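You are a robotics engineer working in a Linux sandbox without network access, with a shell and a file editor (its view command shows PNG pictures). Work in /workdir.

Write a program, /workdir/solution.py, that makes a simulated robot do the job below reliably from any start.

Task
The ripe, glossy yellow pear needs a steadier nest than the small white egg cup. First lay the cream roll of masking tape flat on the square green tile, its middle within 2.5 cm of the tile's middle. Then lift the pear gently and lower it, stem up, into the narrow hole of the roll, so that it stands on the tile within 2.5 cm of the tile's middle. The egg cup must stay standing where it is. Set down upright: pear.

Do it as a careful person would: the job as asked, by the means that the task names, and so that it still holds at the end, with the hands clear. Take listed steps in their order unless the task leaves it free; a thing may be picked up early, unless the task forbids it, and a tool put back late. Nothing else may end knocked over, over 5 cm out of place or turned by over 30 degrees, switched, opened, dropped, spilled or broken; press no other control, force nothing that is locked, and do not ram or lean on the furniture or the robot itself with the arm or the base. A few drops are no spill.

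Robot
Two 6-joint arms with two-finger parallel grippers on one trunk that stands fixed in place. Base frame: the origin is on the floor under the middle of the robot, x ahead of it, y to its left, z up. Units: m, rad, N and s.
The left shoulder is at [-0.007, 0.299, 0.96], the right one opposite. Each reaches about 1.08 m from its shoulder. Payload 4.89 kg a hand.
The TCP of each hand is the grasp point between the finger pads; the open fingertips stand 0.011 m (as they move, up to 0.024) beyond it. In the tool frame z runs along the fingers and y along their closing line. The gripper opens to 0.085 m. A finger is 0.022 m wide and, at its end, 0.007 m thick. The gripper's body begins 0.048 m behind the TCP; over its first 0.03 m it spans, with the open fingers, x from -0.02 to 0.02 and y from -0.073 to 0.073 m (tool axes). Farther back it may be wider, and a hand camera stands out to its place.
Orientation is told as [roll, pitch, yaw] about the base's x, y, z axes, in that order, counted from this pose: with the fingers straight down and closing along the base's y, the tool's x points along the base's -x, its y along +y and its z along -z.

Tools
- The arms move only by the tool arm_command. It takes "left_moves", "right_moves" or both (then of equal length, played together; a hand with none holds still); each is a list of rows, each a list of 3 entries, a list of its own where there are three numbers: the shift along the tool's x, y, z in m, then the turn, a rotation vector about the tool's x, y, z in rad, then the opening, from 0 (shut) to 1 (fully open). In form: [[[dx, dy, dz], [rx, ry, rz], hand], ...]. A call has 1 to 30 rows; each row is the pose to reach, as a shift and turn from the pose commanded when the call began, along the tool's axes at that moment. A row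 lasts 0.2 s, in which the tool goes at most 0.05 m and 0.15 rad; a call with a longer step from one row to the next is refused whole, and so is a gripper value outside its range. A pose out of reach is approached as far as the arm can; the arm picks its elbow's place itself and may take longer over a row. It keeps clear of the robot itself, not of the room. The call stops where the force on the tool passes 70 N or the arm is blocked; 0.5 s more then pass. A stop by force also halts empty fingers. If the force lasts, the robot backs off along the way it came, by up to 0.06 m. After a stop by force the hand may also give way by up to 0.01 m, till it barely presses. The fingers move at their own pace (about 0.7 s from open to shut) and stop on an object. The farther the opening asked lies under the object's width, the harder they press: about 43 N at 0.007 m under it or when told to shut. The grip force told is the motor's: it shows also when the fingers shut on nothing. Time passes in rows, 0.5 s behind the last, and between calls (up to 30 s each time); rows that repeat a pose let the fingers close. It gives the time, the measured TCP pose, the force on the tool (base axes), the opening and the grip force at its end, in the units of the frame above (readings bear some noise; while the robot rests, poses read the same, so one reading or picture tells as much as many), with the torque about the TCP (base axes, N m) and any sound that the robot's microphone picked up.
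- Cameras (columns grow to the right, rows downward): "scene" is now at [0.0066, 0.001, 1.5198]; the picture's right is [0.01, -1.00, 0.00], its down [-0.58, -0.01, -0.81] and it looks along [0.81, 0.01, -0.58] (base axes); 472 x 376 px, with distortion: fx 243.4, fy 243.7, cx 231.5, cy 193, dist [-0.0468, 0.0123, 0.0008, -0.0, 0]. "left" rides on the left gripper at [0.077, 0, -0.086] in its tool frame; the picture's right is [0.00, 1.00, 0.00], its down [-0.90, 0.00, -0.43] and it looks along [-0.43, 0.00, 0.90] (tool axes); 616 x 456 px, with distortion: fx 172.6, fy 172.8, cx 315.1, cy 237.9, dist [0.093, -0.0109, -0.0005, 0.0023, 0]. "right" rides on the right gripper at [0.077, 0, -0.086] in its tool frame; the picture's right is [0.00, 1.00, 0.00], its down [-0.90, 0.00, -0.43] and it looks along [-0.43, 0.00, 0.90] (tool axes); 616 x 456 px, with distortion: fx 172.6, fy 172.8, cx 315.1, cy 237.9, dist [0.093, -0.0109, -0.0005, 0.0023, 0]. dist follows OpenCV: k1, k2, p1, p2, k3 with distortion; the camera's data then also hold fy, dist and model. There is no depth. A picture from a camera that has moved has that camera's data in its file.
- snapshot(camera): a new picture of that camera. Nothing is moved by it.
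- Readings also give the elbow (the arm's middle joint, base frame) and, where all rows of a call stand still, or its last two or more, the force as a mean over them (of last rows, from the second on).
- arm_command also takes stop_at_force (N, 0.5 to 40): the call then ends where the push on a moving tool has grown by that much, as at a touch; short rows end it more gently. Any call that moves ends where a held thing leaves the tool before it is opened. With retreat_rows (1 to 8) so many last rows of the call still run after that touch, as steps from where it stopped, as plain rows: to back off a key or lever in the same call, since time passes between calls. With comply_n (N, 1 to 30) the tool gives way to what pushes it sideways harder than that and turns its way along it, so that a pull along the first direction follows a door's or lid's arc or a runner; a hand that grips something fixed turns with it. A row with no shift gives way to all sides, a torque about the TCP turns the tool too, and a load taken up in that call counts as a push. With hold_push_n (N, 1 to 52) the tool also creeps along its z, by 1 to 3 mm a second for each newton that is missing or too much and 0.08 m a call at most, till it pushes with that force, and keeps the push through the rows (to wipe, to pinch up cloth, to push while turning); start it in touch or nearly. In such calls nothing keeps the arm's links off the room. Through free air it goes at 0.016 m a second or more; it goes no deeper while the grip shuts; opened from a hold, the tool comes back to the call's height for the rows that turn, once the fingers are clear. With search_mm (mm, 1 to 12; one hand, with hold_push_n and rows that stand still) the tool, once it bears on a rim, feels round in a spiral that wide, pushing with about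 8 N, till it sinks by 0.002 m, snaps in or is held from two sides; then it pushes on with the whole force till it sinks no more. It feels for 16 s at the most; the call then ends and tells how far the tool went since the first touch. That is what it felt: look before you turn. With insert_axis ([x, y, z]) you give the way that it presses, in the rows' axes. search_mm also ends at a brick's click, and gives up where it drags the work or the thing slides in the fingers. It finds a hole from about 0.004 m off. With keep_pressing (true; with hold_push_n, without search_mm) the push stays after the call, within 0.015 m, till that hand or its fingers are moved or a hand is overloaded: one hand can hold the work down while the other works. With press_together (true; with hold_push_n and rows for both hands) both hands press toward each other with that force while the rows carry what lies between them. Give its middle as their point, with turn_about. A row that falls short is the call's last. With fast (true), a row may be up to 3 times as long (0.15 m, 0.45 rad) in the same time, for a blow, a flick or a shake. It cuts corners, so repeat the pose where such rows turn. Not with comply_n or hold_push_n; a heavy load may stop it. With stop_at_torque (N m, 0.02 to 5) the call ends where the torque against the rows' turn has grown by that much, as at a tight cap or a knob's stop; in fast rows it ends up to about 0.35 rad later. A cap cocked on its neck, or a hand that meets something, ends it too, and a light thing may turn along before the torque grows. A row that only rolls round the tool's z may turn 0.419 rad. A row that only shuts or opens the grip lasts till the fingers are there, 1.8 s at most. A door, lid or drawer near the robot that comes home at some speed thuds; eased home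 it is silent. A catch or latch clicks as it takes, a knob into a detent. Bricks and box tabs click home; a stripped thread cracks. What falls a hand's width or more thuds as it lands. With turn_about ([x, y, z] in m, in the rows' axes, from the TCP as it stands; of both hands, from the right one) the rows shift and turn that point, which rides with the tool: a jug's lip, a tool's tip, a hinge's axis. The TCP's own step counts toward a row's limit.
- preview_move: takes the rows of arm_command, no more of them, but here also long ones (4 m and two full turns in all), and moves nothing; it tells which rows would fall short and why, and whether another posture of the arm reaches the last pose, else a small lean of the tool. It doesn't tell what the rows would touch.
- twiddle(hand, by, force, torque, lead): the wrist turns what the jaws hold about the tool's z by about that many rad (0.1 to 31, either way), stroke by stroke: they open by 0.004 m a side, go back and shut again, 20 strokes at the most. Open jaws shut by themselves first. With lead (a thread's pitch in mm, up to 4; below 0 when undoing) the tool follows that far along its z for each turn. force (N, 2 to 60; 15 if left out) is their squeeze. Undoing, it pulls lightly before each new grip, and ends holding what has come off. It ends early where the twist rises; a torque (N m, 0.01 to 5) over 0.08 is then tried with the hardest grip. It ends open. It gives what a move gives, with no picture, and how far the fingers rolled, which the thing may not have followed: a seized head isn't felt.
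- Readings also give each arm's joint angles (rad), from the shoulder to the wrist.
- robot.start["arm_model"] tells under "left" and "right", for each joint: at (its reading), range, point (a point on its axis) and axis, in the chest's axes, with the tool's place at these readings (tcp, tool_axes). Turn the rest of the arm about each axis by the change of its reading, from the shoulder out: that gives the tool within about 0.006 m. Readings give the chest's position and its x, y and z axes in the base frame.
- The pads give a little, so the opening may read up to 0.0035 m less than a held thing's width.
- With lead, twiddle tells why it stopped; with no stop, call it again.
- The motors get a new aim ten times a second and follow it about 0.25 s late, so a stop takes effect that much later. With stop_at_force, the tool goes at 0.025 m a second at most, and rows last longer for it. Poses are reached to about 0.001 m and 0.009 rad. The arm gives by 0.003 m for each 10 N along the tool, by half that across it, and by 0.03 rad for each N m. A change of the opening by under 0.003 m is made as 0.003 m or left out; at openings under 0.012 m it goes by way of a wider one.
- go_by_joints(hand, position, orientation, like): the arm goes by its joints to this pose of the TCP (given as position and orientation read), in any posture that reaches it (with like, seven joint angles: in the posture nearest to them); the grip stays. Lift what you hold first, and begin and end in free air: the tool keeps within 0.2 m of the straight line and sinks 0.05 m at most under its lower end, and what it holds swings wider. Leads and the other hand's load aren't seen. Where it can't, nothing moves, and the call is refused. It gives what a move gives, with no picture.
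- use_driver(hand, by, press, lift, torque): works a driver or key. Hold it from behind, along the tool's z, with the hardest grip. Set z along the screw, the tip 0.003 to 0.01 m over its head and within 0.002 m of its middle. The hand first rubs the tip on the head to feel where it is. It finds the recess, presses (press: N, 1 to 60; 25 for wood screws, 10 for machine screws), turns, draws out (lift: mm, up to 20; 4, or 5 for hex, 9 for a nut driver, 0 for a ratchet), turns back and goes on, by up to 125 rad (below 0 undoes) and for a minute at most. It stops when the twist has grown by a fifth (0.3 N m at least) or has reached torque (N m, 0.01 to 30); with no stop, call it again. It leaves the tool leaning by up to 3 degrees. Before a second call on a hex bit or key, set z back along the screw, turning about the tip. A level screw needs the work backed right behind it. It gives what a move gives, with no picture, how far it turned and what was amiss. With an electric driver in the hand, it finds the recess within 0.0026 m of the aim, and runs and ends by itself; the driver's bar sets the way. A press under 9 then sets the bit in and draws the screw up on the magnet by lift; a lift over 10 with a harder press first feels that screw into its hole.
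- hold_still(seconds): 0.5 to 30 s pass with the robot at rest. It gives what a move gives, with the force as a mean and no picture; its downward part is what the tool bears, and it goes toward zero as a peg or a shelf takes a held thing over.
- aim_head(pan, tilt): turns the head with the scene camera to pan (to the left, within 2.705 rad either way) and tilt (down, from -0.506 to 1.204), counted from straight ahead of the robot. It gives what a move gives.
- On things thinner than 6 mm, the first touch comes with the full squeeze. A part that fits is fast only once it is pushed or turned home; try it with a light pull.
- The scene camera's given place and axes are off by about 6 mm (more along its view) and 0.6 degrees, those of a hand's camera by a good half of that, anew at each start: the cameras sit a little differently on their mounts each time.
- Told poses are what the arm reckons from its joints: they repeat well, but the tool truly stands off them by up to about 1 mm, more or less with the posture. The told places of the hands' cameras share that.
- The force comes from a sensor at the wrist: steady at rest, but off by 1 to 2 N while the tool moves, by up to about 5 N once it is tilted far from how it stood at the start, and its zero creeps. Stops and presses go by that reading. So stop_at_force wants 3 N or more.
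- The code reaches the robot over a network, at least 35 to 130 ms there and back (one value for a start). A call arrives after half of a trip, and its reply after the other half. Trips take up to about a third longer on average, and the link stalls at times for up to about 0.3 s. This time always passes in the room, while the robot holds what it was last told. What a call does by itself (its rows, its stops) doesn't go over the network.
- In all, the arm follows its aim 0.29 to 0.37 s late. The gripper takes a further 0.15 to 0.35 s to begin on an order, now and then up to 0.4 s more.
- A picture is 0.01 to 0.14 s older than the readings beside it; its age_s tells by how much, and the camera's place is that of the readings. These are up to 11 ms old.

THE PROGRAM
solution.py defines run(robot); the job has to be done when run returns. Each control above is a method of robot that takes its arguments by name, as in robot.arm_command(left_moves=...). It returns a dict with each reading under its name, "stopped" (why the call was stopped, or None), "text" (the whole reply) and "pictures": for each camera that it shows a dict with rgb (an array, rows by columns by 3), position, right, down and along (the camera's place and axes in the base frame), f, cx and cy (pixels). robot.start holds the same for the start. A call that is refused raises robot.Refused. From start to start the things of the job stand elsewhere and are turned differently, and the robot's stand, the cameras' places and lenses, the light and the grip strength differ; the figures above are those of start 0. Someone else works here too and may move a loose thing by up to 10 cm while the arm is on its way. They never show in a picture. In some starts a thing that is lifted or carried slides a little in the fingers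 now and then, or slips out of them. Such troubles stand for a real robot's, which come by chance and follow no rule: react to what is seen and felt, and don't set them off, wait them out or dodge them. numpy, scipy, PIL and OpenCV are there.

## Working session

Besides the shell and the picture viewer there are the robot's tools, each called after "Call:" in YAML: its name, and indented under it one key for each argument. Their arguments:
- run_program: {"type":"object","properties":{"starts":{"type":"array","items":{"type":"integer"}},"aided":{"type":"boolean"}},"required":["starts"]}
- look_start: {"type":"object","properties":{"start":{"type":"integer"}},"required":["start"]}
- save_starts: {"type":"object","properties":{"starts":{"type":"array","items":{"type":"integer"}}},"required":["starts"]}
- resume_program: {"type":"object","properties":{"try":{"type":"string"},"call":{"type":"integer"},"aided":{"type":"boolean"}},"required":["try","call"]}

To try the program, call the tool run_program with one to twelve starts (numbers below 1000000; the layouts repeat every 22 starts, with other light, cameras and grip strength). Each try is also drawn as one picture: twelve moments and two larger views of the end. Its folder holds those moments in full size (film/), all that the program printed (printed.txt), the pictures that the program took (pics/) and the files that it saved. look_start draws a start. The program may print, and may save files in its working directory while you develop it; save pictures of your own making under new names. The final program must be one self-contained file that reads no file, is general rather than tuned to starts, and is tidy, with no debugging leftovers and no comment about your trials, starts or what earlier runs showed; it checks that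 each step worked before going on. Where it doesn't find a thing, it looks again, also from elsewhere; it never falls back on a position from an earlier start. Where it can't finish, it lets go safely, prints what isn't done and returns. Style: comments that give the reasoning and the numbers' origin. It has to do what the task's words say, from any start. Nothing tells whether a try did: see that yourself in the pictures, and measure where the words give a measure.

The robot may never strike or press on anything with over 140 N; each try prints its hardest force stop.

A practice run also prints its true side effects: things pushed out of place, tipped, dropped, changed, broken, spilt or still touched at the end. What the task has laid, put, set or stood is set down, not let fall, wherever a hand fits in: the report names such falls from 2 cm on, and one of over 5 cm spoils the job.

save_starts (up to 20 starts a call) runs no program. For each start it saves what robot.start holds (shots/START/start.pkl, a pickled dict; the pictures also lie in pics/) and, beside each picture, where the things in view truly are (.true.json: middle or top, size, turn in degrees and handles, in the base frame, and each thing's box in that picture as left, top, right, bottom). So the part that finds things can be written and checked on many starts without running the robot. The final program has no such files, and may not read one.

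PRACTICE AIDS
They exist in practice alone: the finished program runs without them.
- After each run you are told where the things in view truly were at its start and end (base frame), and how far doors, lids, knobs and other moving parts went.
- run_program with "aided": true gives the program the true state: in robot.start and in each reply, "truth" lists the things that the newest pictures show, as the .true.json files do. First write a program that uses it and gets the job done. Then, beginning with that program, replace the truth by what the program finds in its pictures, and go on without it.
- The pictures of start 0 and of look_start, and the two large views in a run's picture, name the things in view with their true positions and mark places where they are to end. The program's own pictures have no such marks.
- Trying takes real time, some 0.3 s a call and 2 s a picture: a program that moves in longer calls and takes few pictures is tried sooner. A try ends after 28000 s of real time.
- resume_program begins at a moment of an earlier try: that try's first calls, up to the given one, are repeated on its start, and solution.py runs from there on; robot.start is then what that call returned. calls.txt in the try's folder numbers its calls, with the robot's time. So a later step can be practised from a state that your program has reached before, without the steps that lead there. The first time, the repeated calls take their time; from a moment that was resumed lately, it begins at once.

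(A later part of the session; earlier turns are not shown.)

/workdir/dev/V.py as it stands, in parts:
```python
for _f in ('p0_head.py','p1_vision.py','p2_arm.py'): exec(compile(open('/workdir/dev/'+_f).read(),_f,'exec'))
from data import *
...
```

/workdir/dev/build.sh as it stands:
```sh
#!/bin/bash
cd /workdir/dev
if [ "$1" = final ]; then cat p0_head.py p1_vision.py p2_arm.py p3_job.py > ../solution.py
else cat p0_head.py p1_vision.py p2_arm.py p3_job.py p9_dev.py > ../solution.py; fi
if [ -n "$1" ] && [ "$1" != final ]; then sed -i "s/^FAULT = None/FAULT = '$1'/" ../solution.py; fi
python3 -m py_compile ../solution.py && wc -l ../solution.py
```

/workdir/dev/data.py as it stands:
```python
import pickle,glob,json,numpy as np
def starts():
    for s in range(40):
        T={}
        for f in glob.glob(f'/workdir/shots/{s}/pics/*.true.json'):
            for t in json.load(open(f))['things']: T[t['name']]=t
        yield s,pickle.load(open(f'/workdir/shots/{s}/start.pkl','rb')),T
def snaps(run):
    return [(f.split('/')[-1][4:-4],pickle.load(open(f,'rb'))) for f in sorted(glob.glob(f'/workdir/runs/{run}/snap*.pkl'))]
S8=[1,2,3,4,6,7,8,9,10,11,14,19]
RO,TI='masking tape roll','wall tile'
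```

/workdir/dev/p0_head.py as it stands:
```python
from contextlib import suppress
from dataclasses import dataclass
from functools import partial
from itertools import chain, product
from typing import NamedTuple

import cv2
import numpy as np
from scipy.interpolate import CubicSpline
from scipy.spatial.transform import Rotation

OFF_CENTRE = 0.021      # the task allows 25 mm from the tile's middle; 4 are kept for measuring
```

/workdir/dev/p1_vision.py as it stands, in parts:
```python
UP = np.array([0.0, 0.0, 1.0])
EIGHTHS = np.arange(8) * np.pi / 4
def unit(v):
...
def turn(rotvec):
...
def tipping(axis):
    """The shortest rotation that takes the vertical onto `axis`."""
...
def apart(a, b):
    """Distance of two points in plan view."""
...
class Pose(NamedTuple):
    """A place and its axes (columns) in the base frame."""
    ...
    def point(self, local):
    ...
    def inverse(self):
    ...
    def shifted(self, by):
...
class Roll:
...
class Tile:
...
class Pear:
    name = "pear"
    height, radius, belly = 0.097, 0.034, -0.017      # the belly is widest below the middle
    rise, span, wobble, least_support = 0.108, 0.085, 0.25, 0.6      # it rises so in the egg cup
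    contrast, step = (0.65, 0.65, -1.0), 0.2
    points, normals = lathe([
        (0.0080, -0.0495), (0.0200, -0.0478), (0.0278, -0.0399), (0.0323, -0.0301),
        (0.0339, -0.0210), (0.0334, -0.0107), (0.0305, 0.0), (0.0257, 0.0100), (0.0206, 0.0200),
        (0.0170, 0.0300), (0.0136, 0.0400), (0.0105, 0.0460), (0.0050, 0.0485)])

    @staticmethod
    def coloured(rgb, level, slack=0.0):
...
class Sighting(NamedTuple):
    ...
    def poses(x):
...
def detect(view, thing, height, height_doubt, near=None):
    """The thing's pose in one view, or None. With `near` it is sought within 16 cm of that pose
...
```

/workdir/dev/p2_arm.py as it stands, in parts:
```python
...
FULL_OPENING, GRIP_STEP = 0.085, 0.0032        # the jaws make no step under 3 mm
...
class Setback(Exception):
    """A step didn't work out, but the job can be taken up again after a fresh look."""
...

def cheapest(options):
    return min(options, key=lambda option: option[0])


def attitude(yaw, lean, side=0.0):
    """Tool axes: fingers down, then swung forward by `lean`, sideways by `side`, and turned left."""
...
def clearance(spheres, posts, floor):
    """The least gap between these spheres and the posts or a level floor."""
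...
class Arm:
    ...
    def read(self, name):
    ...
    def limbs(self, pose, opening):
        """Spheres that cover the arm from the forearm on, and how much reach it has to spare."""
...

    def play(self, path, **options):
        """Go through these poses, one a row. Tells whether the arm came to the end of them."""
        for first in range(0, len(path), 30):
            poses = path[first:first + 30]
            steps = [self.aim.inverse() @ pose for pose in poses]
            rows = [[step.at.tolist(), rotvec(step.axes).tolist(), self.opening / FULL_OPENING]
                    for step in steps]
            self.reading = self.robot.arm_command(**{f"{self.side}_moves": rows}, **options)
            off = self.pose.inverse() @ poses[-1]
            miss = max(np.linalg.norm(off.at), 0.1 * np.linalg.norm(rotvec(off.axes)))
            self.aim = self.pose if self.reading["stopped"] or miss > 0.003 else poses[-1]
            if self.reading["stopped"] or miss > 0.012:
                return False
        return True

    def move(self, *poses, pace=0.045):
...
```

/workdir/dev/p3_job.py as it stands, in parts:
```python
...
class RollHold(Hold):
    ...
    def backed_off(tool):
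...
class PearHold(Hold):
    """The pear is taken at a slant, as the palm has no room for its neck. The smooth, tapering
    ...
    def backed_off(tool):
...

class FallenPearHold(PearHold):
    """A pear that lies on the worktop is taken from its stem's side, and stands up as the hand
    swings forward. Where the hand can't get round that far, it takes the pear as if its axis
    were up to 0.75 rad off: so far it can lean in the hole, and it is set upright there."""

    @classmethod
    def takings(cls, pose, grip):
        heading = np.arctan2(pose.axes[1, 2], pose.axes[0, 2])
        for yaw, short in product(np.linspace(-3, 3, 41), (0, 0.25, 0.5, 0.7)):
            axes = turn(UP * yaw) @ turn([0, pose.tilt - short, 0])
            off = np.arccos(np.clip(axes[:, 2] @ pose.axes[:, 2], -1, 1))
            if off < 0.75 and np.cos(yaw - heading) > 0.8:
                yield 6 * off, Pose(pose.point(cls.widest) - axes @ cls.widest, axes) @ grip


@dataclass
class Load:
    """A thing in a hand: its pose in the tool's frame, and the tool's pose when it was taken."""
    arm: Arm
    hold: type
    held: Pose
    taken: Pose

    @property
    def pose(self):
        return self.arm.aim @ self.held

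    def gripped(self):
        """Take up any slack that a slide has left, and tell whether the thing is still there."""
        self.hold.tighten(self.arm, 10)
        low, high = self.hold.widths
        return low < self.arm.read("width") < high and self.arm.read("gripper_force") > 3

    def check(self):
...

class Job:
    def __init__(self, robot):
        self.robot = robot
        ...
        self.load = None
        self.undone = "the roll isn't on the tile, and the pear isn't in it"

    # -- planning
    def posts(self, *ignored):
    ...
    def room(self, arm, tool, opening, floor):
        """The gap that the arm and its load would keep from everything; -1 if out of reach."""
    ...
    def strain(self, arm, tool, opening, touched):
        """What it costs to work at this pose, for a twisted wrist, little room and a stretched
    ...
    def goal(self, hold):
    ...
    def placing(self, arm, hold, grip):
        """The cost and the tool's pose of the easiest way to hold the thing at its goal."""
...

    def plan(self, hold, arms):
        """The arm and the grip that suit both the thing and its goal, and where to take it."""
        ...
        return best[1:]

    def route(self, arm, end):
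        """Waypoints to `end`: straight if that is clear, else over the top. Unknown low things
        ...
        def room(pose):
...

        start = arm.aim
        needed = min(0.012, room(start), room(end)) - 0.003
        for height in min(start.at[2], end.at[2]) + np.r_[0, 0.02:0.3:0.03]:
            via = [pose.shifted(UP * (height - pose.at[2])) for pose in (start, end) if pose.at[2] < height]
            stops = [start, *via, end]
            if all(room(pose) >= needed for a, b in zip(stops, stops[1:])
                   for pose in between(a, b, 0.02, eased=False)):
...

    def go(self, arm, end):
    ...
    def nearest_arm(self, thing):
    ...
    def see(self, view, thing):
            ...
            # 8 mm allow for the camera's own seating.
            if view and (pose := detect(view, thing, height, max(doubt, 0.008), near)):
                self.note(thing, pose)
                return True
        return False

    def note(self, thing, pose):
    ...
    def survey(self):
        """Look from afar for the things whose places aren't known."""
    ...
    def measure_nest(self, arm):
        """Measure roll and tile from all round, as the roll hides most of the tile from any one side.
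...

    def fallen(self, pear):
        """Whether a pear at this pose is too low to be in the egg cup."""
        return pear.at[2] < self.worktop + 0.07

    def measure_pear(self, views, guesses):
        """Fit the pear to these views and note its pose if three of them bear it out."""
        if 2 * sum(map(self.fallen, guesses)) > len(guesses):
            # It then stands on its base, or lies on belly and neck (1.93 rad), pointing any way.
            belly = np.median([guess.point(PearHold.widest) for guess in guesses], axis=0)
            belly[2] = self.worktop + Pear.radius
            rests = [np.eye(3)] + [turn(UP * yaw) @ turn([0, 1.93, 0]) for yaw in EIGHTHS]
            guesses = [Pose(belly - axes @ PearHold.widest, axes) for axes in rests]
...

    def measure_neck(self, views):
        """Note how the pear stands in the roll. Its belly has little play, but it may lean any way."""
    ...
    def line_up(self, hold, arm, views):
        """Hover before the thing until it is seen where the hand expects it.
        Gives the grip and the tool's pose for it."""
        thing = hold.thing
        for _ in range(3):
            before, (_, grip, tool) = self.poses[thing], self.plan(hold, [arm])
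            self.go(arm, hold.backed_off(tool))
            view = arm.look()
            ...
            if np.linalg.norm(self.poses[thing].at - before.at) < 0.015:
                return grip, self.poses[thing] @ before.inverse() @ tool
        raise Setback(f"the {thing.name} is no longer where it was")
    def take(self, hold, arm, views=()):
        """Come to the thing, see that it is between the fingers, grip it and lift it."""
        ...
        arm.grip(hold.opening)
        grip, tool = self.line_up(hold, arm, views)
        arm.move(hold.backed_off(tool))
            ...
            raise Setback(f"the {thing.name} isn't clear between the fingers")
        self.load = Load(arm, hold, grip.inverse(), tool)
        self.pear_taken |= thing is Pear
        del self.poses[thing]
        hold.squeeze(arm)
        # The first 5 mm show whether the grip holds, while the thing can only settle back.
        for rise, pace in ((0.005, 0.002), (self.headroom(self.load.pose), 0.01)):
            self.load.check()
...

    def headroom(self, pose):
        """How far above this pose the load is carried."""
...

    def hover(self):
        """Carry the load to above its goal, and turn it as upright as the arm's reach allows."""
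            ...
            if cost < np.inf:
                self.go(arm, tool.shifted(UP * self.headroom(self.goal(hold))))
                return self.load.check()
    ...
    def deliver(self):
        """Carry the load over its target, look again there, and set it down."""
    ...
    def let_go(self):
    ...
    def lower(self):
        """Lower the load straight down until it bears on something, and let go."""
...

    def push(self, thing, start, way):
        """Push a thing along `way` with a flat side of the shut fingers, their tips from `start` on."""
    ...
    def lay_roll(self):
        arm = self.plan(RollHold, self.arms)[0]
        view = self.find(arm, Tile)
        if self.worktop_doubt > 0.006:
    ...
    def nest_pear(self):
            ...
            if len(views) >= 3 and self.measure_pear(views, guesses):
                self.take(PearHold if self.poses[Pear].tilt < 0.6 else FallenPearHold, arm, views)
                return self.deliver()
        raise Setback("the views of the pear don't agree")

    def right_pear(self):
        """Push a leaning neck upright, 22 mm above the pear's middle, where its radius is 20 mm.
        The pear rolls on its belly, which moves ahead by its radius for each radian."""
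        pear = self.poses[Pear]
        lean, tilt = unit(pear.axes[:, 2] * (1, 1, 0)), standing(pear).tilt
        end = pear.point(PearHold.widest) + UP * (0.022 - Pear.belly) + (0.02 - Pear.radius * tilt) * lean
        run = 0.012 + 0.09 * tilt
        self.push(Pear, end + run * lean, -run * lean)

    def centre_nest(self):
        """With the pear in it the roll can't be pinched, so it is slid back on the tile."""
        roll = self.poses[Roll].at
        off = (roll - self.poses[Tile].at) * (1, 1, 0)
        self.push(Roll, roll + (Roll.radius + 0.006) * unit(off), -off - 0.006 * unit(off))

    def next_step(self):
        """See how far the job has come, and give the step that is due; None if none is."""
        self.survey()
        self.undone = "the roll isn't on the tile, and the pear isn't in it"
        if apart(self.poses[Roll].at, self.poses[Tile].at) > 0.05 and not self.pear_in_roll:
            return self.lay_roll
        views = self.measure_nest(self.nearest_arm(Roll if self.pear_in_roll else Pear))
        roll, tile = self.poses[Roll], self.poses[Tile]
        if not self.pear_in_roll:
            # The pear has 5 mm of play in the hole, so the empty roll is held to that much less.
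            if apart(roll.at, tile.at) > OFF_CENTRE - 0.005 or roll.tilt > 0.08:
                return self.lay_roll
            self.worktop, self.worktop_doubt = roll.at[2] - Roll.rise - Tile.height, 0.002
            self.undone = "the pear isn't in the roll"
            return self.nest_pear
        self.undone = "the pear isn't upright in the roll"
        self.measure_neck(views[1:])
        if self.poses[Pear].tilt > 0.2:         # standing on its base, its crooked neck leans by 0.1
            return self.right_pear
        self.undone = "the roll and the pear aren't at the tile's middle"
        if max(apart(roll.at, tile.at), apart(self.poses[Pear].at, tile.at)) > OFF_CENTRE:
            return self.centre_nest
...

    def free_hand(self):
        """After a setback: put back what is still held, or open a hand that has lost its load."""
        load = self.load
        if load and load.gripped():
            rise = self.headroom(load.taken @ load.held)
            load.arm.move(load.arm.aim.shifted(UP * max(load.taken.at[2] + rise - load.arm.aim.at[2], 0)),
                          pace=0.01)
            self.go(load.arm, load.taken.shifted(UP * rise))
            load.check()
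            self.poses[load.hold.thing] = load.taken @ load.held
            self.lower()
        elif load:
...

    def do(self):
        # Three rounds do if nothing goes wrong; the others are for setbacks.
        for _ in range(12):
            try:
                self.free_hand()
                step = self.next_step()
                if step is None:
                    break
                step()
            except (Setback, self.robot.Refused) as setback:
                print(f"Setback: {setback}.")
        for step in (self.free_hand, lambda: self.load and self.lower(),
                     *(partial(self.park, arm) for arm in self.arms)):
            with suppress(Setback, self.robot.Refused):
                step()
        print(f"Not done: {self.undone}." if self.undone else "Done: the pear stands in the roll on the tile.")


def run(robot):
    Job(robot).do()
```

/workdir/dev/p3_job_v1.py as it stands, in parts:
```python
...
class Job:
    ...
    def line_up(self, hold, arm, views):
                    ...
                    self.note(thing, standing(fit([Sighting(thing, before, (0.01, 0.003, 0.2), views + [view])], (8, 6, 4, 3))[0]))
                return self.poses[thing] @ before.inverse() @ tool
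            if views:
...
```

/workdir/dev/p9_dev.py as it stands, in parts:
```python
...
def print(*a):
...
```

```bash
cd /workdir/runs; for s in 54 62; do echo == $s; grep -n "Setback: fault" -A60 029_start$s/log.txt | cut -c1-180 | sed -n 5,48p | grep -v "move<go<look_at<measure\|snap.*measure_nest"| awk '/no clear way/{c++} c<2'; done; echo; for s in 59 61 60; do echo == $s; grep -n "Setback: fault" -A200 029_start$s/log.txt | grep "truth\|detect Pear\|PRINT\|no reach" | cut -c1-170 | head -9; done
```

```text
== 54
96-63 t123 R grip<release<let_go<free_hand n1 [0.823, -0.112, 1.054] [-0.1, -0.62, 0.27] F [0.8, 1.3, 0.6] w 0.0792 0.0 
97-64 t125 R let_go<free_hand n8 [0.779, -0.116, 1.115] [-0.11, -0.62, 0.27] F [0.3, 1.1, 0.8] w 0.0792 0.1 
98-65 t130 R move<park<wide_views<survey n18 [0.399, -0.48, 1.22] [0.0, -0.01, 0.0] F [0.9, 0.2, -0.4] w 0.0792 0.0 
99-66 aim_head {'pan': 0, 'tilt': 0.62}
100-67 snap19 scene wide_views<survey<next_step
101-      truth pear [0.862, -0.039, 0.948] 107
102-      detect Pear ([0.743, -0.045, 1.025], 0.85) err [-119.0, -5.5, 76.7] tilt 36:107
103-68 t135 R move<go<look_at<confirmed n15 [0.697, -0.162, 1.123] [-0.0, 0.0, 0.18] F [-0.3, -0.4, -0.7] w 0.0792 0.0 
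104-69 snap20 right look<look_at<confirmed<find
105-      detect Roll ([0.653, -0.17, 0.954], 0.98) err [-0.3, -1.1, 1.3] tilt 2:0
112-      detect Tile ([0.654, -0.171, 0.924], 0.53) err [0.7, -0.5, -0.3] tilt 1:0
113-      fit Roll [0.653, -0.17, 0.954] [0.98, 0.97, 1.0, 1.0] err [0.1, -1.1, 0.6] tilt 1:0
114-      fit Tile [0.654, -0.172, 0.924] [0.12, 0.38, 0.25, 0.52] err [0.5, -0.6, 0.1] tilt 1:0
115-76 t147 R grip<nest_pear n1 [0.609, -0.224, 1.084] [-0.0, -0.8, 0.89] F [0.5, 1.3, 0.9] w 0.0851 0.1 
116-77 t150 R move<go<look_at<confirmed n10 [0.657, -0.074, 1.175] [0.0, -0.8, 0.32] F [0.4, 1.1, 0.9] w 0.0851 0.1 
117-78 snap24 right look<look_at<confirmed<find
118-      detect Pear None 
119-      detect Pear ([0.851, -0.06, 0.964], 0.85) err [-11.0, -20.7, 16.5] tilt 34:107
120-79 t154 R move<go<look_at<nest_pear n14 [0.858, -0.062, 1.092] [0.0, -0.3, -0.32] F [-0.1, 0.2, 0.4] w 0.0851 0.0 
121-80 snap25 right look<look_at<nest_pear
122-      detect Pear ([0.81, -0.042, 1.032], 0.67) err [-52.4, -3.3, 84.4] tilt 9:107
123-PRINT Setback: the right arm has no clear way.
== 62
96-63 t125 R grip<release<let_go<free_hand n1 [0.892, -0.243, 1.054] [-0.11, -0.62, -0.03] F [0.9, -0.5, -0.9] w 0.0788 0.1 
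97-64 t127 R let_go<free_hand n8 [0.849, -0.234, 1.115] [-0.11, -0.62, -0.03] F [1.5, -1.0, -0.7] w 0.0788 0.2 
98-65 t132 R move<park<wide_views<survey n18 [0.4, -0.48, 1.22] [0.0, 0.0, -0.0] F [0.6, 0.3, 0.1] w 0.0788 0.1 
99-66 aim_head {'pan': 0, 'tilt': 0.62}
100-67 snap19 scene wide_views<survey<next_step
101-      truth pear [0.885, -0.155, 0.947] 104
102-      truth egg cup [1.024, -0.355, 0.951] 0
103-      detect Pear ([0.777, -0.151, 1.024], 0.88) err [-108.1, 4.4, 76.7] tilt 34:104
104-68 t138 R move<go<look_at<confirmed n19 [0.752, -0.074, 1.154] [-0.0, -0.0, 0.29] F [0.2, 0.2, -0.1] w 0.0788 0.1 
105-69 snap20 right look<look_at<confirmed<find
106-      detect Roll ([0.709, -0.088, 0.953], 1.0) err [-0.1, 1.1, 0.5] tilt 1:0
113-      detect Tile ([0.71, -0.09, 0.924], 0.5) err [0.4, 0.3, -0.2] tilt 1:0
114-      fit Roll [0.709, -0.088, 0.953] [1.0, 1.0, 1.0, 1.0] err [0.2, 0.9, 0.4] tilt 1:0
115-      fit Tile [0.71, -0.09, 0.924] [0.15, 0.45, 0.28, 0.52] err [0.2, 0.3, 0.0] tilt 1:0
116-76 t150 R grip<nest_pear n1 [0.659, -0.163, 1.105] [-0.0, -0.8, 0.99] F [1.6, -1.9, -0.4] w 0.0848 0.1 
117-77 t154 R move<go<look_at<confirmed n14 [0.688, -0.167, 1.175] [-0.0, -0.8, 0.18] F [1.4, -1.2, -0.8] w 0.0848 0.1 
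118-78 snap24 right look<look_at<confirmed<find
119-      detect Pear ([0.787, -0.175, 1.02], 0.61) err [-97.8, -20.5, 73.2] tilt 37:104
120-79 t157 R move<go<look_at<nest_pear n11 [0.728, -0.146, 1.13] [-0.0, -0.9, -0.45] F [0.8, -0.6, -0.4] w 0.0848 0.0 
121-80 snap25 right look<look_at<nest_pear
122-      detect Pear None 
123-      detect Pear ([0.877, -0.174, 0.965], 0.8) err [-7.7, -18.8, 18.3] tilt 39:104
124-81 t163 R move<go<look_at<nest_pear n23 [0.883, -0.168, 1.094] [-0.0, -0.3, 0.73] F [0.6, -0.7, 0.4] w 0.0848 0.1 
125-82 snap26 right look<look_at<nest_pear
126-      detect Pear ([0.867, -0.186, 1.0], 0.65) err [-17.6, -31.4, 52.8] tilt 25:104
127-      fit Pear [0.803, -0.172, 1.016] [0.59, 0.07, 0.05] err [-82.1, -16.8, 69.2] tilt 49:104
128-      fit Pear [0.868, -0.172, 1.021] [0.09, 0.06, 0.24] err [-17.4, -16.6, 74.3] tilt 30:104
129-      fit Pear [0.861, -0.189, 1.024] [0.12, 0.07, 0.57] err [-23.8, -34.2, 77.3] tilt 40:104
130-83 t167 R move<go<look_at<nest_pear n15 [0.802, -0.194, 1.11] [0.0, -0.9, 0.12] F [2.6, -1.5, -0.8] w 0.0848 0.0 
131-84 snap27 right look<look_at<nest_pear
132-      detect Pear None 
133-      detect Pear ([0.876, -0.177, 0.967], 0.81) err [-8.9, -22.1, 20.3] tilt 39:104
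134-      fit Pear [0.812, -0.168, 1.018] [0.12, 0.04, 0.05, 0.1] err [-72.7, -12.6, 70.7] tilt 39:104
135-      fit Pear [0.868, -0.171, 1.021] [0.06, 0.06, 0.27, 0.06] err [-17.0, -15.8, 73.5] tilt 31:104
136-      fit Pear [0.862, -0.189, 1.023] [0.13, 0.08, 0.56, 0.08] err [-22.7, -34.2, 75.6] tilt 40:104
137-      fit Pear [0.866, -0.176, 1.022] [0.11, 0.08, 0.25, 0.09] err [-19.4, -20.6, 75.0] tilt 27:104
138-85 t172 R move<go<look_at<nest_pear n21 [0.88, -0.183, 1.096] [0.0, -0.3, -0.97] F [0.2, -0.3, 0.2] w 0.0848 0.1 
139-86 snap28 right look<look_at<nest_pear

== 59
92:PRINT Setback: fault.
102-      truth pear [0.686, -0.359, 0.946] 110
103-      detect Pear ([0.591, -0.295, 1.025], 0.83) err [-95.1, 64.5, 79.4] tilt 41:110
119-      detect Pear None 
120-      detect Pear ([0.683, -0.335, 0.961], 0.86) err [-3.3, 23.7, 15.2] tilt 33:110
123-      detect Pear None 
124-      detect Pear ([0.682, -0.354, 0.958], 0.72) err [-4.1, 5.4, 12.4] tilt 19:110
127-      detect Pear None 
128-      detect Pear ([0.684, -0.358, 0.95], 0.93) err [-2.1, 1.2, 3.7] tilt 108:110
== 61
91:PRINT Setback: fault.
101-      truth masking tape roll [0.716, -0.083, 0.953] 0
102-      truth pear [0.796, -0.092, 0.948] 107
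103-      detect Pear ([0.688, -0.1, 1.026], 0.81) err [-107.6, -8.3, 77.7] tilt 27:107
125-PRINT Setback: the pear doesn't show in the roll.
129-      detect Pear ([0.687, -0.1, 1.026], 0.75) err [-108.9, -8.2, 78.5] tilt 27:107
151-PRINT Setback: the pear doesn't show in the roll.
155-      detect Pear ([0.689, -0.1, 1.026], 0.77) err [-106.7, -8.4, 77.5] tilt 28:107
239-PRINT Setback: the pear doesn't show in the roll.
== 60
90:PRINT Setback: fault.
100-      truth pear [0.807, -0.374, 0.946] 115
101-      detect Pear ([0.693, -0.316, 1.025], 0.83) err [-114.0, 58.3, 79.0] tilt 35:115
117-      detect Pear ([0.662, -0.349, 1.043], 0.63) err [-145.3, 25.0, 97.3] tilt 44:115
120-      detect Pear None 
121-      detect Pear ([0.789, -0.365, 0.965], 0.84) err [-18.3, 8.6, 19.4] tilt 32:115
124-      detect Pear None 
125-      detect Pear ([0.82, -0.366, 0.917], 0.72) err [13.2, 8.5, -28.7] tilt 48:115
149-PRINT Setback: the right arm fell short (no reach).
```

```bash
cd /workdir/dev; python3 - <<'E'
s=open('p3_job.py').read()
def rep(a,b):
    global s
    assert a in s, a
    s=s.replace(a,b)
rep('''        start = arm.aim
        needed = min(0.012, room(start), room(end)) - 0.003
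        for height in min(start.at[2], end.at[2]) + np.r_[0, 0.02:0.3:0.03]:
            via = [pose.shifted(UP * (height - pose.at[2])) for pose in (start, end) if pose.at[2] < height]
            stops = [start, *via, end]
''','''        def raised(pose, height, pull):
            # A stretched arm can only rise if it draws in as well.
            inward = unit((arm.shoulder - pose.at) * (1, 1, 0))
            return pose.shifted((UP + pull * inward) * (height - pose.at[2]))

        start = arm.aim
        needed = min(0.012, room(start), room(end)) - 0.003
        for height, pull in product(min(start.at[2], end.at[2]) + np.r_[0, 0.02:0.3:0.03], (0, 0.8)):
            via = [raised(pose, height, pull) for pose in (start, end) if pose.at[2] < height]
            stops = [start, *via, end]
''')
rep('''            if view and (pose := detect(view, thing, height, max(doubt, 0.008), near)):
                self.note(thing, pose)
                return True
        return False
''','''            pose = view and detect(view, thing, height, max(doubt, 0.008), near)
            if pose and (thing is not Pear or self.possible(pose)):
                self.note(thing, pose)
                return True
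        return False

    def fallen(self, pear):
        """Whether a pear at this pose is too low to be in the egg cup."""
        return pear.at[2] < self.worktop + 0.07

    def possible(self, pear):
        """One view hardly tells a near, high pear from a far, low one. But it can't hang in the air."""
        return not self.pear_taken or self.fallen(pear) or apart(pear.at, self.cup) < 0.03
''')
rep('''    def fallen(self, pear):
        """Whether a pear at this pose is too low to be in the egg cup."""
        return pear.at[2] < self.worktop + 0.07

    def measure_pear''','''    def measure_pear''')
a=s.index("    def next_step(self"); b=s.index("    @property\n    def pear_in_roll")
s=s[:a]+'''    def next_step(self):
        """See how far the job has come, and give the step that is due; None if none is."""
        self.survey()
        if apart(self.poses[Roll].at, self.poses[Tile].at) > 0.05 and not self.pear_in_roll:
            return self.lay_roll
        views = self.measure_nest(self.nearest_arm(Roll if self.pear_in_roll else Pear))
        roll, tile = self.poses[Roll], self.poses[Tile]
        if not self.pear_in_roll:
            # The pear has 5 mm of play in the hole, so the empty roll is held to that much less.
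            if apart(roll.at, tile.at) > OFF_CENTRE - 0.005 or roll.tilt > 0.08:
                return self.lay_roll
            self.worktop, self.worktop_doubt = roll.at[2] - Roll.rise - Tile.height, 0.002
            return self.nest_pear
        self.measure_neck(views[1:])
        if self.poses[Pear].tilt > 0.2:         # standing on its base, its crooked neck leans by 0.1
            return self.right_pear
        if max(apart(roll.at, tile.at), apart(self.poses[Pear].at, tile.at)) > OFF_CENTRE:
            return self.centre_nest
        return None

'''+s[b:]
rep('''        self.undone = "the roll isn't on the tile, and the pear isn't in it"
''','')
a=s.index("    def do(self"); b=s.index("def run(robot)")
s=s[:a]+'''    def do(self):
        undone = {self.lay_roll: "laying the roll on the tile, and standing the pear in it",
                  self.nest_pear: "standing the pear in the roll",
                  self.right_pear: "setting the pear upright in the roll",
                  self.centre_nest: "bringing roll and pear to the tile's middle"}
        step = self.lay_roll
        # Three rounds do if nothing goes wrong; the others are for setbacks.
        for _ in range(12):
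            try:
                self.free_hand()
                step = self.next_step()
                if step is None:
                    break
                step()
            except (Setback, self.robot.Refused) as setback:
                print(f"Setback: {setback}.")
        for tidy in (self.free_hand, lambda: self.load and self.lower(),
                     *(partial(self.park, arm) for arm in self.arms)):
            with suppress(Setback, self.robot.Refused):
                tidy()
        print(f"Not done, or not seen to be: {undone[step]}." if step
              else "Done: the pear stands in the roll on the tile.")


'''+s[b:]
open('p3_job.py','w').write(s)
E
./build.sh drop; grep -n "no reach" -B4 ../runs/029_start60/log.txt | cut -c1-220
```

```text
1297 ../solution.py
145-      fit Pear [0.784, -0.381, 0.949] [0.62, 0.73, 0.42, 0.29] err [-23.2, -7.0, 3.3] tilt 108:115
146-      fit Pear [0.789, -0.385, 0.949] [0.67, 0.63, 0.56, 0.32] err [-18.4, -10.7, 2.9] tilt 108:115
147-      fit Pear [0.807, -0.374, 0.954] [0.87, 0.95, 0.64, 0.71] err [-0.0, 0.3, 7.8] tilt 96:115
148-86 t170 R move<take<nest_pear n3 [0.828, -0.37, 1.04] [-0.01, 0.33, -0.08] F [0.3, -1.1, -0.2] w 0.0847 0.1 
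149:PRINT Setback: the right arm fell short (no reach).
```

Call:
run_program:
  starts: [54,61,62,63,64,65]
  aided: true

```text
start 54: the program ran to its end; ended at 435 s after 228 calls; force stops 0; side effects: none; picture: runs/030_start54/film.png
truly, at the start (base frame, m): masking tape roll middle [0.596, 0.325, 0.947], turned 0.0 degrees; wall tile middle [0.653, -0.171, 0.924], turned -175.0 degrees; pear middle [0.946, -0.071, 1.028], turned -150.0 degrees; egg cup middle [0.942, -0.073, 0.951], turned -151.0 degrees; steel scourer middle [0.684, 0.22, 0.942]
truly, at the end (base frame, m): masking tape roll middle [0.653, -0.169, 0.953], turned -57.0 degrees; wall tile middle [0.653, -0.171, 0.924], turned -175.0 degrees; pear middle [0.86, -0.04, 0.948], turned 110.0 degrees; egg cup middle [0.942, -0.073, 0.951], turned -151.0 degrees
truly, parts that move: tap spout turns from -45 (shut) to 50 (open) degrees: 0 at the start, 0 to 0 on the way, 0 at the end; tap lever turns from 0 (shut) to 28 (open) degrees: -0 at the start, -0 to -0 on the way, -0 at the end; upper sink drawer slides from 0 (shut) to 380 (open) mm: 0 at the start, 0 to 0 on the way, 0 at the end
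Setback: fault.
Setback: no hand can bring the pear to the roll.
Setback: no hand can bring the pear to the roll.
Setback: no hand can bring the pear to the roll.
Setback: no hand can bring the pear to the roll.
Setback: no hand can bring the pear to the roll.
Setback: no hand can bring the pear to the roll.
Setback: no hand can bring the pear to the roll.
Setback: no hand can bring the pear to the roll.
Setback: no hand can bring the pear to the roll.
Setback: no hand can bring the pear to the roll.
Not done, or not seen to be: standing the pear in the roll.

start 61: the program ran to its end; ended at 449 s after 230 calls; force stops 0; side effects: pear was dropped, not set down; pear was let fall 9 cm into its place; picture: runs/030_start61/film.png
truly, at the start (base frame, m): masking tape roll middle [0.646, 0.275, 0.947], turned 0.0 degrees; wall tile middle [0.72, -0.088, 0.924], turned 98.0 degrees; pear middle [0.934, -0.308, 1.028], turned -120.0 degrees; egg cup middle [0.931, -0.313, 0.951], turned -121.0 degrees
truly, at the end (base frame, m): masking tape roll middle [0.718, -0.086, 0.953], turned -46.0 degrees; wall tile middle [0.72, -0.088, 0.924], turned 98.0 degrees; pear middle [0.801, -0.089, 0.948], turned 136.0 degrees; egg cup middle [0.932, -0.312, 0.951], turned -121.0 degrees
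truly, parts that move: tap spout turns from -45 (shut) to 50 (open) degrees: 0 at the start, 0 to 0 on the way, 0 at the end; tap lever turns from 0 (shut) to 28 (open) degrees: -0 at the start, -0 to -0 on the way, -0 at the end; upper sink drawer slides from 0 (shut) to 380 (open) mm: 0 at the start, 0 to 0 on the way, 0 at the end
Setback: fault.
Setback: no hand can bring the pear to the roll.
Setback: no hand can bring the pear to the roll.
Setback: no hand can bring the pear to the roll.
Setback: no hand can bring the pear to the roll.
Setback: no hand can bring the pear to the roll.
Setback: no hand can bring the pear to the roll.
Setback: no hand can bring the pear to the roll.
Setback: no hand can bring the pear to the roll.
Setback: no hand can bring the pear to the roll.
Setback: no hand can bring the pear to the roll.
Not done, or not seen to be: standing the pear in the roll.

start 62: the program ran to its end; ended at 443 s after 228 calls; force stops 0; side effects: pear was dropped, not set down; pear was let fall 8 cm into its place; picture: runs/030_start62/film.png
truly, at the start (base frame, m): masking tape roll middle [0.596, 0.325, 0.947], turned 0.0 degrees; wall tile middle [0.71, -0.09, 0.924], turned 28.0 degrees; pear middle [1.028, -0.356, 1.028], turned -166.0 degrees; egg cup middle [1.023, -0.357, 0.951], turned -167.0 degrees
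truly, at the end (base frame, m): masking tape roll middle [0.709, -0.088, 0.953], turned -33.0 degrees; wall tile middle [0.71, -0.09, 0.924], turned 28.0 degrees; pear middle [0.894, -0.156, 0.948], turned 178.0 degrees; egg cup middle [1.023, -0.356, 0.951], turned -167.0 degrees
truly, parts that move: tap spout turns from -45 (shut) to 50 (open) degrees: 0 at the start, 0 to 0 on the way, 0 at the end; tap lever turns from 0 (shut) to 28 (open) degrees: -0 at the start, -0 to -0 on the way, -0 at the end; upper sink drawer slides from 0 (shut) to 380 (open) mm: 0 at the start, 0 to 0 on the way, 0 at the end; kettle lid turns from 0 (shut) to 82 (open) degrees: -0 at the start, -0 to -0 on the way, -0 at the end
Setback: fault.
Setback: the right arm has no clear way.
Setback: the right arm has no clear way.
Setback: the right arm has no clear way.
Setback: the right arm has no clear way.
Setback: the right arm has no clear way.
Setback: the right arm has no clear way.
Setback: the right arm has no clear way.
Setback: the right arm has no clear way.
Setback: the right arm has no clear way.
Setback: the right arm has no clear way.
Not done, or not seen to be: standing the pear in the roll.

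start 63: the program ran to its end; ended at 286 s after 130 calls; force stops 0; side effects: none; picture: runs/030_start63/film.png
truly, at the start (base frame, m): masking tape roll middle [0.696, 0.275, 0.947], turned 0.0 degrees; wall tile middle [0.725, -0.109, 0.924], turned -120.0 degrees; pear middle [0.759, -0.396, 1.026], turned 81.0 degrees; egg cup middle [0.76, -0.387, 0.951], turned 84.0 degrees; steel scourer middle [0.784, 0.17, 0.942]
truly, at the end (base frame, m): masking tape roll middle [0.72, -0.111, 0.953], turned -34.0 degrees; wall tile middle [0.725, -0.109, 0.924], turned -120.0 degrees; pear middle [0.718, -0.111, 0.977], turned 174.0 degrees; egg cup middle [0.76, -0.387, 0.951], turned 84.0 degrees
truly, parts that move: tap spout turns from -45 (shut) to 50 (open) degrees: 0 at the start, 0 to 0 on the way, 0 at the end; tap lever turns from 0 (shut) to 28 (open) degrees: -0 at the start, -0 to -0 on the way, -0 at the end; upper sink drawer slides from 0 (shut) to 380 (open) mm: 0 at the start, 0 to 0 on the way, 0 at the end
Setback: fault.
Done: the pear stands in the roll on the tile.

start 64: the program ran to its end; ended at 455 s after 229 calls; force stops 0; side effects: pear was dropped, not set down; pear was let fall 10 cm into its place; picture: runs/030_start64/film.png
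truly, at the start (base frame, m): masking tape roll middle [0.696, 0.275, 0.947], turned 0.0 degrees; wall tile middle [0.752, -0.055, 0.924], turned 92.0 degrees; pear middle [1.037, -0.429, 1.028], turned 49.0 degrees; egg cup middle [1.04, -0.425, 0.951], turned 48.0 degrees
truly, at the end (base frame, m): masking tape roll middle [0.751, -0.055, 0.953], turned -34.0 degrees; wall tile middle [0.752, -0.055, 0.924], turned 92.0 degrees; pear middle [0.881, -0.329, 0.948], turned -44.0 degrees; egg cup middle [1.04, -0.425, 0.951], turned 49.0 degrees
truly, parts that move: tap spout turns from -45 (shut) to 50 (open) degrees: 0 at the start, 0 to 0 on the way, 0 at the end; tap lever turns from 0 (shut) to 28 (open) degrees: -0 at the start, -0 to -0 on the way, -0 at the end; upper sink drawer slides from 0 (shut) to 380 (open) mm: 0 at the start, 0 to 0 on the way, 0 at the end; kettle lid turns from 0 (shut) to 82 (open) degrees: -0 at the start, -0 to -0 on the way, -0 at the end
Setback: fault.
Setback: the right arm has no clear way.
Setback: the right arm has no clear way.
Setback: the right arm has no clear way.
Setback: the right arm has no clear way.
Setback: the right arm has no clear way.
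Setback: the right arm has no clear way.
Setback: the right arm has no clear way.
Setback: the right arm has no clear way.
Setback: the right arm has no clear way.
Setback: the right arm has no clear way.
Not done, or not seen to be: standing the pear in the roll.

start 65: the program ran to its end; ended at 468 s after 238 calls; force stops 0; side effects: pear was dropped, not set down; pear was let fall 10 cm into its place; picture: runs/030_start65/film.png
truly, at the start (base frame, m): masking tape roll middle [0.696, 0.275, 0.947], turned 0.0 degrees; wall tile middle [0.742, -0.044, 0.926], turned 104.0 degrees; pear middle [0.878, -0.227, 1.028], turned 136.0 degrees; egg cup middle [0.874, -0.223, 0.951], turned 136.0 degrees
truly, at the end (base frame, m): masking tape roll middle [0.741, -0.041, 0.955], turned -29.0 degrees; wall tile middle [0.742, -0.044, 0.926], turned 104.0 degrees; pear middle [0.821, -0.192, 0.945], turned -111.0 degrees; egg cup middle [0.875, -0.224, 0.951], turned 135.0 degrees
truly, parts that move: tap spout turns from -45 (shut) to 50 (open) degrees: 0 at the start, 0 to 0 on the way, 0 at the end; tap lever turns from 0 (shut) to 28 (open) degrees: -0 at the start, -0 to -0 on the way, -0 at the end; upper sink drawer slides from 0 (shut) to 380 (open) mm: 0 at the start, 0 to 0 on the way, 0 at the end
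Setback: fault.
Setback: the right arm fell short (no reach).
Setback: the right arm fell short (no reach).
Setback: the right arm fell short (no reach).
Setback: the right arm fell short (no reach).
Setback: the right arm fell short (no reach).
Setback: the right arm fell short (no reach).
Setback: the right arm fell short (no reach).
Setback: the right arm fell short (no reach).
Setback: the right arm fell short (no reach).
Setback: the right arm fell short (no reach).
Not done, or not seen to be: standing the pear in the roll.
```

```bash
cd /workdir/dev; cp p3_job.py p3_job_v3.py; python3 - <<'E'
s=open('p3_job.py').read()
def rep(a,b):
    global s
    assert a in s, a
    s=s.replace(a,b)
a=s.index("class FallenPearHold"); b=s.index("@dataclass")
s=s[:a]+'''class FallenPearHold(PearHold):
    """A pear that lies on the worktop is taken from its stem's side, and stands up as the hand
    swings forward. The belly is round, so the hand may be a little askew."""

    @classmethod
    def takings(cls, pose, grip):
        heading = np.arctan2(pose.axes[1, 2], pose.axes[0, 2])
        for askew in (0, -0.3, 0.3):
            axes = turn(UP * (heading + askew)) @ turn([0, pose.tilt, 0])
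            yield 3 * abs(askew), Pose(pose.point(cls.widest) - axes @ cls.widest, axes) @ grip


class TurningHold(FallenPearHold):
    """Where that side isn't free, the pear is first taken from any other and laid down anew."""
    target = None

    @classmethod
    def grips(cls):
        return [(abs(lean), Pose(cls.widest, attitude(0, Pear.lying + lean) @ turn(UP * flip)))
                for lean in np.linspace(-0.8, 0.8, 9) for flip in (0, np.pi)]


'''+s[b:]
a=s.index("    def plan(self"); b=s.index("    def route(self")
s=s[:a]+'''    def takings(self, arm, hold, pose, grip):
        """The costs and the tool's poses for this grip, where the arm can also come and lift."""
        for cost, tool in hold.takings(pose, grip):
            if arm.reaches(hold.backed_off(tool)) and arm.reaches(tool.shifted(UP * self.headroom(hold, pose))):
                yield cost + self.strain(arm, tool, hold.opening, (hold.thing,)), tool

    def plan(self, hold, arms, pose):
        """The cost, arm and tool's pose for taking a thing at this pose in a way that suits its goal."""
        best = (np.inf, None, None)
        for arm, (cost, grip) in product(arms, hold.grips()):
            more, tool = cheapest(self.takings(arm, hold, pose, grip)) if cost < best[0] else NO_WAY
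            if hold.target and cost + more < best[0]:
                more += self.placing(arm, hold, grip)[0]
            best = cheapest([best, (cost + more, arm, tool)])
        return best

    def headroom(self, hold, pose):
        """How far above this pose a thing is carried."""
        return max(self.worktop + hold.carry + hold.thing.height / 2 - pose.at[2], 0.02)

'''+s[b:]
a=s.index("    def headroom(self, pose)"); b=s.index("    def hover(self)")
s=s[:a]+s[b:]
rep('''        """Hover before the thing until it is seen where the hand expects it.
        Gives the grip and the tool's pose for it."""
''','''        """Hover before the thing until it is seen where the hand expects it. Gives the tool's pose."""
''')
rep('''            before, (_, grip, tool) = self.poses[thing], self.plan(hold, [arm])
''','''            before = self.poses[thing]
            cost, _, tool = self.plan(hold, [arm], before)
            if cost == np.inf:
                raise Setback(f"the {arm.side} hand has no way to take the {thing.name}")
''')
rep("return grip, self.poses[thing] @ before.inverse() @ tool","return self.poses[thing] @ before.inverse() @ tool")
rep("grip, tool = self.line_up(hold, arm, views)","tool = self.line_up(hold, arm, views)")
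rep('''        self.load = Load(arm, hold, grip.inverse(), tool)
        self.pear_taken |= thing is Pear
        del self.poses[thing]
''','''        self.load = Load(arm, hold, tool.inverse() @ self.poses.pop(thing), tool)
        self.pear_taken |= thing is Pear
''')
rep("(self.headroom(self.load.pose), 0.01)","(self.headroom(hold, self.load.pose), 0.01)")
rep("self.headroom(self.goal(hold))","self.headroom(hold, self.goal(hold))")
rep("self.headroom(load.taken @ load.held)","self.headroom(load.hold, load.taken @ load.held)")
rep('''        arm = self.plan(RollHold, self.arms)[0]
''','''        arm = self.plan(RollHold, self.arms, self.poses[Roll])[1] or self.nearest_arm(Roll)
''')
rep('''                self.take(PearHold if self.poses[Pear].tilt < 0.6 else FallenPearHold, arm, views)
                return self.deliver()
        raise Setback("the views of the pear don't agree")
''','''                break
        else:
            raise Setback("the views of the pear don't agree")
        hold = PearHold if self.poses[Pear].tilt < 0.6 else FallenPearHold
        if hold is FallenPearHold and self.plan(hold, [arm], self.poses[Pear])[0] > HANDY:
            self.take(TurningHold, arm, views)
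            self.load.taken = self.handy_place()
            return self.put_back()
        self.take(hold, arm, views)
        return self.deliver()

    def handy_place(self):
        """The tool's pose for laying the pear down, close by, where it is easiest to take again."""
        arm, taken, held = self.load.arm, self.load.taken, self.load.held
        belly = (taken @ held).point(PearHold.widest)
        inward, options = unit((arm.shoulder - belly) * (1, 1, 0)), []
        for yaw, (way, bearing) in product(EIGHTHS, [(0, 0), *product((0.07, 0.14), (-1, 0, 1))]):
            spin = turn(UP * yaw)
            tool = Pose(belly + way * turn(UP * bearing) @ inward + spin @ (taken.at - belly), spin @ taken.axes)
            pear = tool @ held
            cost = 5 * way + self.strain(arm, tool, FULL_OPENING, (Pear,))
            body = np.c_[pear.point(PearHold.body[:, :3]), PearHold.body[:, 3]]
            if cost < np.inf and arm.reaches(tool.shifted(UP * 0.1)) and clearance(body, self.posts(), 0) > 0.02:
                options.append((cost + self.plan(FallenPearHold, [arm], pear)[0], tool))
        cost, tool = cheapest(options)
        return tool if cost < np.inf else taken
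''')
a=s.index("    def free_hand(self"); b=s.index("    def do(self")
s=s[:a]+'''    def free_hand(self):
        """After a setback: put back what is still held, or open a hand that has lost its load."""
        load = self.load
        if load and load.gripped():
            self.put_back()
        elif load:
            if load.hold.target and apart(load.pose.at, self.goal(load.hold).at) < 0.03:
                self.poses[load.hold.thing] = self.goal(load.hold)     # it may have dropped into place
            self.let_go()

'''+s[b:]
rep('''    def push(self, thing''','''    def put_back(self):
        load, arm = self.load, self.load.arm
        above = load.taken.shifted(UP * self.headroom(load.hold, load.taken @ load.held))
        arm.move(arm.aim.shifted(UP * max(above.at[2] - arm.aim.at[2], 0)), pace=0.01)
        self.go(arm, above)
        load.check()
        self.poses[load.hold.thing] = load.taken @ load.held
        self.lower()

    def push(self, thing''')
rep("turn([0, 1.93, 0])","turn([0, Pear.lying, 0])")
rep("It then stands on its base, or lies on belly and neck (1.93 rad), pointing any way.","It then stands on its base, or lies pointing any way.")
rep("class Job:\n","HANDY = 2.0      # what a plan costs with the wrist twisted to its end and a finger 1 cm from a thing\n\n\nclass Job:\n")
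open('p3_job.py','w').write(s)
s=open('p1_vision.py').read()
rep('''    rise, span, wobble, least_support = 0.108''','''    lying = 1.93                                      # its tilt when it rests on belly and neck
    rise, span, wobble, least_support = 0.108''')
open('p1_vision.py','w').write(s)
s=open('p2_arm.py').read()
rep('''def cheapest(options):
    return min(options, key=lambda option: option[0])
''','''NO_WAY = (np.inf, None)


def cheapest(options):
    return min(options, key=lambda option: option[0], default=NO_WAY)
''')
rep('''    def play(self''','''    def reaches(self, pose):
        return self.limbs(pose, 0)[1] > 0

    def play(self''')
open('p2_arm.py','w').write(s)
E
cat > t32.py <<'E'
from V import *
exec(compile(open('p3_job.py').read(),'p3','exec'))
import json,collections,time
class R: pass
rng=np.random.default_rng(0); res=collections.Counter(); t0=time.time()
def way(j,arm,hold,pear):
    c,_,tool=j.plan(hold,[arm],pear)
    if c==np.inf: return 'noplan',None
    axes=attitude(np.clip(arm.bearing(pear.at)+0.6,-1.5,1.5),0.3); arm.aim=Pose(pear.at-axes@(0.045,0,0.12),axes)
    for l in (0.5,0.7,0.9):
        if not arm.reaches(arm.aim): axes=attitude(np.clip(arm.bearing(pear.at)+0.6,-1.5,1.5),l); arm.aim=Pose(pear.at-axes@(0.045,0,0.12),axes)
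    try: j.route(arm,hold.backed_off(tool))
    except Setback: return 'noroute',None
    j.load=Load(arm,hold,tool.inverse()@j.poses.pop(Pear),tool); arm.aim=tool.shifted(UP*j.headroom(hold,pear))
    return 'ok',tool
for s in range(22):
    r=R(); r.start=pickle.load(open(f'/workdir/shots/{s}/start.pkl','rb'))
    T={}
    for f in glob.glob(f'/workdir/shots/{s}/**/*.true.json',recursive=True):
        d=json.load(open(f))
        for x in (d.get('things',[]) if isinstance(d,dict) else d): T[x['name']]=x
    tile=np.array(T[TI]['centre']); cup=np.array(T['egg cup']['centre'])
    for k in range(6):
        j=Job(r); j.worktop=0.92; j.pear_taken=True; j.cup=cup+UP*0.031
        j.go=lambda arm,end:(j.route(arm,end),setattr(arm,'aim',end))
        while True:
            at=cup+(tile-cup)*rng.uniform(0,1)+rng.normal(0,0.04,3); at[2]=0.948
            if apart(at,cup)>0.06 and apart(at,tile)>0.09: break
        h=rng.uniform(-np.pi,np.pi); ax=turn(UP*h)@turn([0,1.93,0]); pear=Pose(at,tipping(ax[:,2]))
        j.poses={Tile:Pose(tile,np.eye(3)),Roll:Pose(tile+UP*0.029,np.eye(3)),Pear:pear}
        arm=j.nearest_arm(Pear); tag=''
        if j.plan(FallenPearHold,[arm],pear)[0]>HANDY:
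            st,tool=way(j,arm,TurningHold,pear); tag='turn '+st
            if st=='ok':
                to=j.handy_place()
                try: j.route(arm,to.shifted(UP*0.1))
                except Setback: tag+=' nocarry'
                pear=to@j.load.held; j.load=None; j.poses[Pear]=pear
                if j.plan(FallenPearHold,[arm],pear)[0]>HANDY: tag+=' unhandy'
        st,tool=way(j,arm,FallenPearHold,pear); tag+=' take '+st
        if st=='ok':
            j.load.check=lambda:None
            try: j.hover(); tag+=' tilt%d'%(round(np.degrees(j.load.pose.tilt)/10)*10)
            except Setback as e: tag+=' '+str(e)
        res[tag]+=1
        if 'tilt0' not in tag: print(s,np.round(at[:2],2).tolist(),round(h,1),round(apart(at,cup),2),round(apart(at,tile),2),tag)
print(res,time.time()-t0)
E
python3 t32.py
```

```text
0 [0.77, -0.14] -0.8 0.08 0.09 turn noplan take noplan
0 [0.78, -0.25] -0.3 0.06 0.09 turn noplan take noplan
0 [0.88, -0.22] -2.2 0.06 0.19 turn ok take noroute
0 [0.79, -0.15] 2.3 0.06 0.11 turn noplan take noplan
1 [0.94, -0.14] 1.8 0.11 0.13 turn noplan take noplan
1 [0.92, -0.2] -0.6 0.11 0.12 turn ok take noroute
1 [0.84, -0.07] -0.5 0.23 0.11 turn ok take noroute
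1 [0.96, -0.21] -0.7 0.08 0.15 turn noroute take noplan
1 [0.98, -0.22] 0.5 0.06 0.17 turn ok unhandy take noplan
1 [0.96, -0.15] 3.1 0.09 0.14 turn ok take noroute
3 [0.8, -0.07] -2.2 0.24 0.13 turn ok take noroute
3 [0.86, -0.2] -1.9 0.11 0.25  take noroute
3 [0.75, -0.12] -0.9 0.25 0.11  take noroute
4 [0.81, -0.4] -0.2 0.08 0.24 turn noplan take noplan
4 [0.67, -0.26] 1.2 0.24 0.1 turn ok take noroute
4 [0.74, -0.4] 0.2 0.09 0.23 turn ok take noroute
4 [0.83, -0.31] -1.3 0.17 0.18  take noroute
5 [0.79, -0.25] -2.8 0.08 0.16 turn noplan take noplan
6 [0.85, -0.2] 0.8 0.17 0.17 turn ok take noroute
6 [0.81, -0.22] -0.5 0.18 0.15 turn ok take noroute
6 [0.81, -0.13] -1.5 0.25 0.1 turn noplan take noroute
7 [0.94, -0.13] -1.5 0.16 0.27 turn noroute take noroute
7 [0.88, -0.28] -1.9 0.07 0.32 turn noplan take noplan
7 [0.78, -0.11] 0.4 0.25 0.12 turn ok take noroute
7 [0.88, -0.22] -1.4 0.1 0.27 turn ok take noroute
8 [0.83, -0.15] -2.6 0.1 0.15 turn ok unhandy take noplan
10 [0.87, -0.13] 1.8 0.09 0.22 turn noroute take noplan
10 [0.84, -0.05] 2.8 0.11 0.22 turn ok take noroute
10 [0.85, -0.06] -1.6 0.09 0.23 turn noplan take noroute
10 [0.83, -0.04] -1.4 0.11 0.22 turn ok take noroute
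11 [0.83, -0.21] 1.5 0.07 0.11 turn ok take noroute
11 [0.98, -0.17] -2.1 0.09 0.17 turn noroute take noplan
11 [0.83, -0.22] 1.7 0.07 0.12 turn ok take noroute
11 [0.73, -0.13] -1.4 0.18 0.1 turn noplan take noplan
13 [0.82, -0.22] -2.3 0.2 0.1 turn noplan take noplan
13 [0.87, -0.48] -0.1 0.06 0.34 turn noplan take noplan
15 [0.76, -0.43] -2.9 0.07 0.27 turn noplan take noplan
16 [0.9, -0.18] 1.5 0.27 0.1 turn ok take noroute
16 [0.88, -0.23] 0.6 0.22 0.13 turn ok take noroute
16 [0.82, -0.26] -0.5 0.16 0.15 turn ok take noroute
17 [0.81, -0.11] 2.5 0.23 0.09 turn ok take noroute
17 [0.75, -0.18] -1.1 0.22 0.1  take noroute
17 [0.94, -0.25] 1.0 0.07 0.28 turn ok take noroute
18 [0.85, -0.21] -0.4 0.23 0.18 turn ok take noroute
18 [0.82, -0.2] -2.8 0.26 0.15 turn ok take noroute
18 [0.92, -0.32] -2.6 0.11 0.31  take noroute
18 [0.94, -0.25] -2.0 0.13 0.28  take noroute
18 [0.92, -0.24] -2.6 0.16 0.25  take noroute
18 [0.79, -0.17] -0.4 0.3 0.11 turn ok take noroute
20 [0.98, -0.38] -0.8 0.07 0.4 turn ok take noroute
20 [1.13, -0.43] 1.5 0.09 0.53 turn noplan take noplan
20 [0.84, -0.1] -0.7 0.38 0.1 turn ok take noroute
20 [0.87, -0.28] -0.6 0.23 0.25 turn ok take noroute
21 [0.87, -0.14] -1.0 0.09 0.16 turn ok take noroute
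21 [0.84, -0.11] -2.2 0.11 0.12 turn noplan take noplan
21 [0.88, -0.1] -1.6 0.12 0.15 turn noroute take noroute
Counter({'turn ok take ok tilt0': 58, 'turn ok take noroute': 27, ' take ok tilt0': 18, 'turn noplan take noplan': 13, ' take noroute': 7, 'turn noroute take noplan': 3, 'turn ok unhandy take noplan': 2, 'turn noplan take noroute': 2, 'turn noroute take noroute': 2}) 107.64832377433777
```

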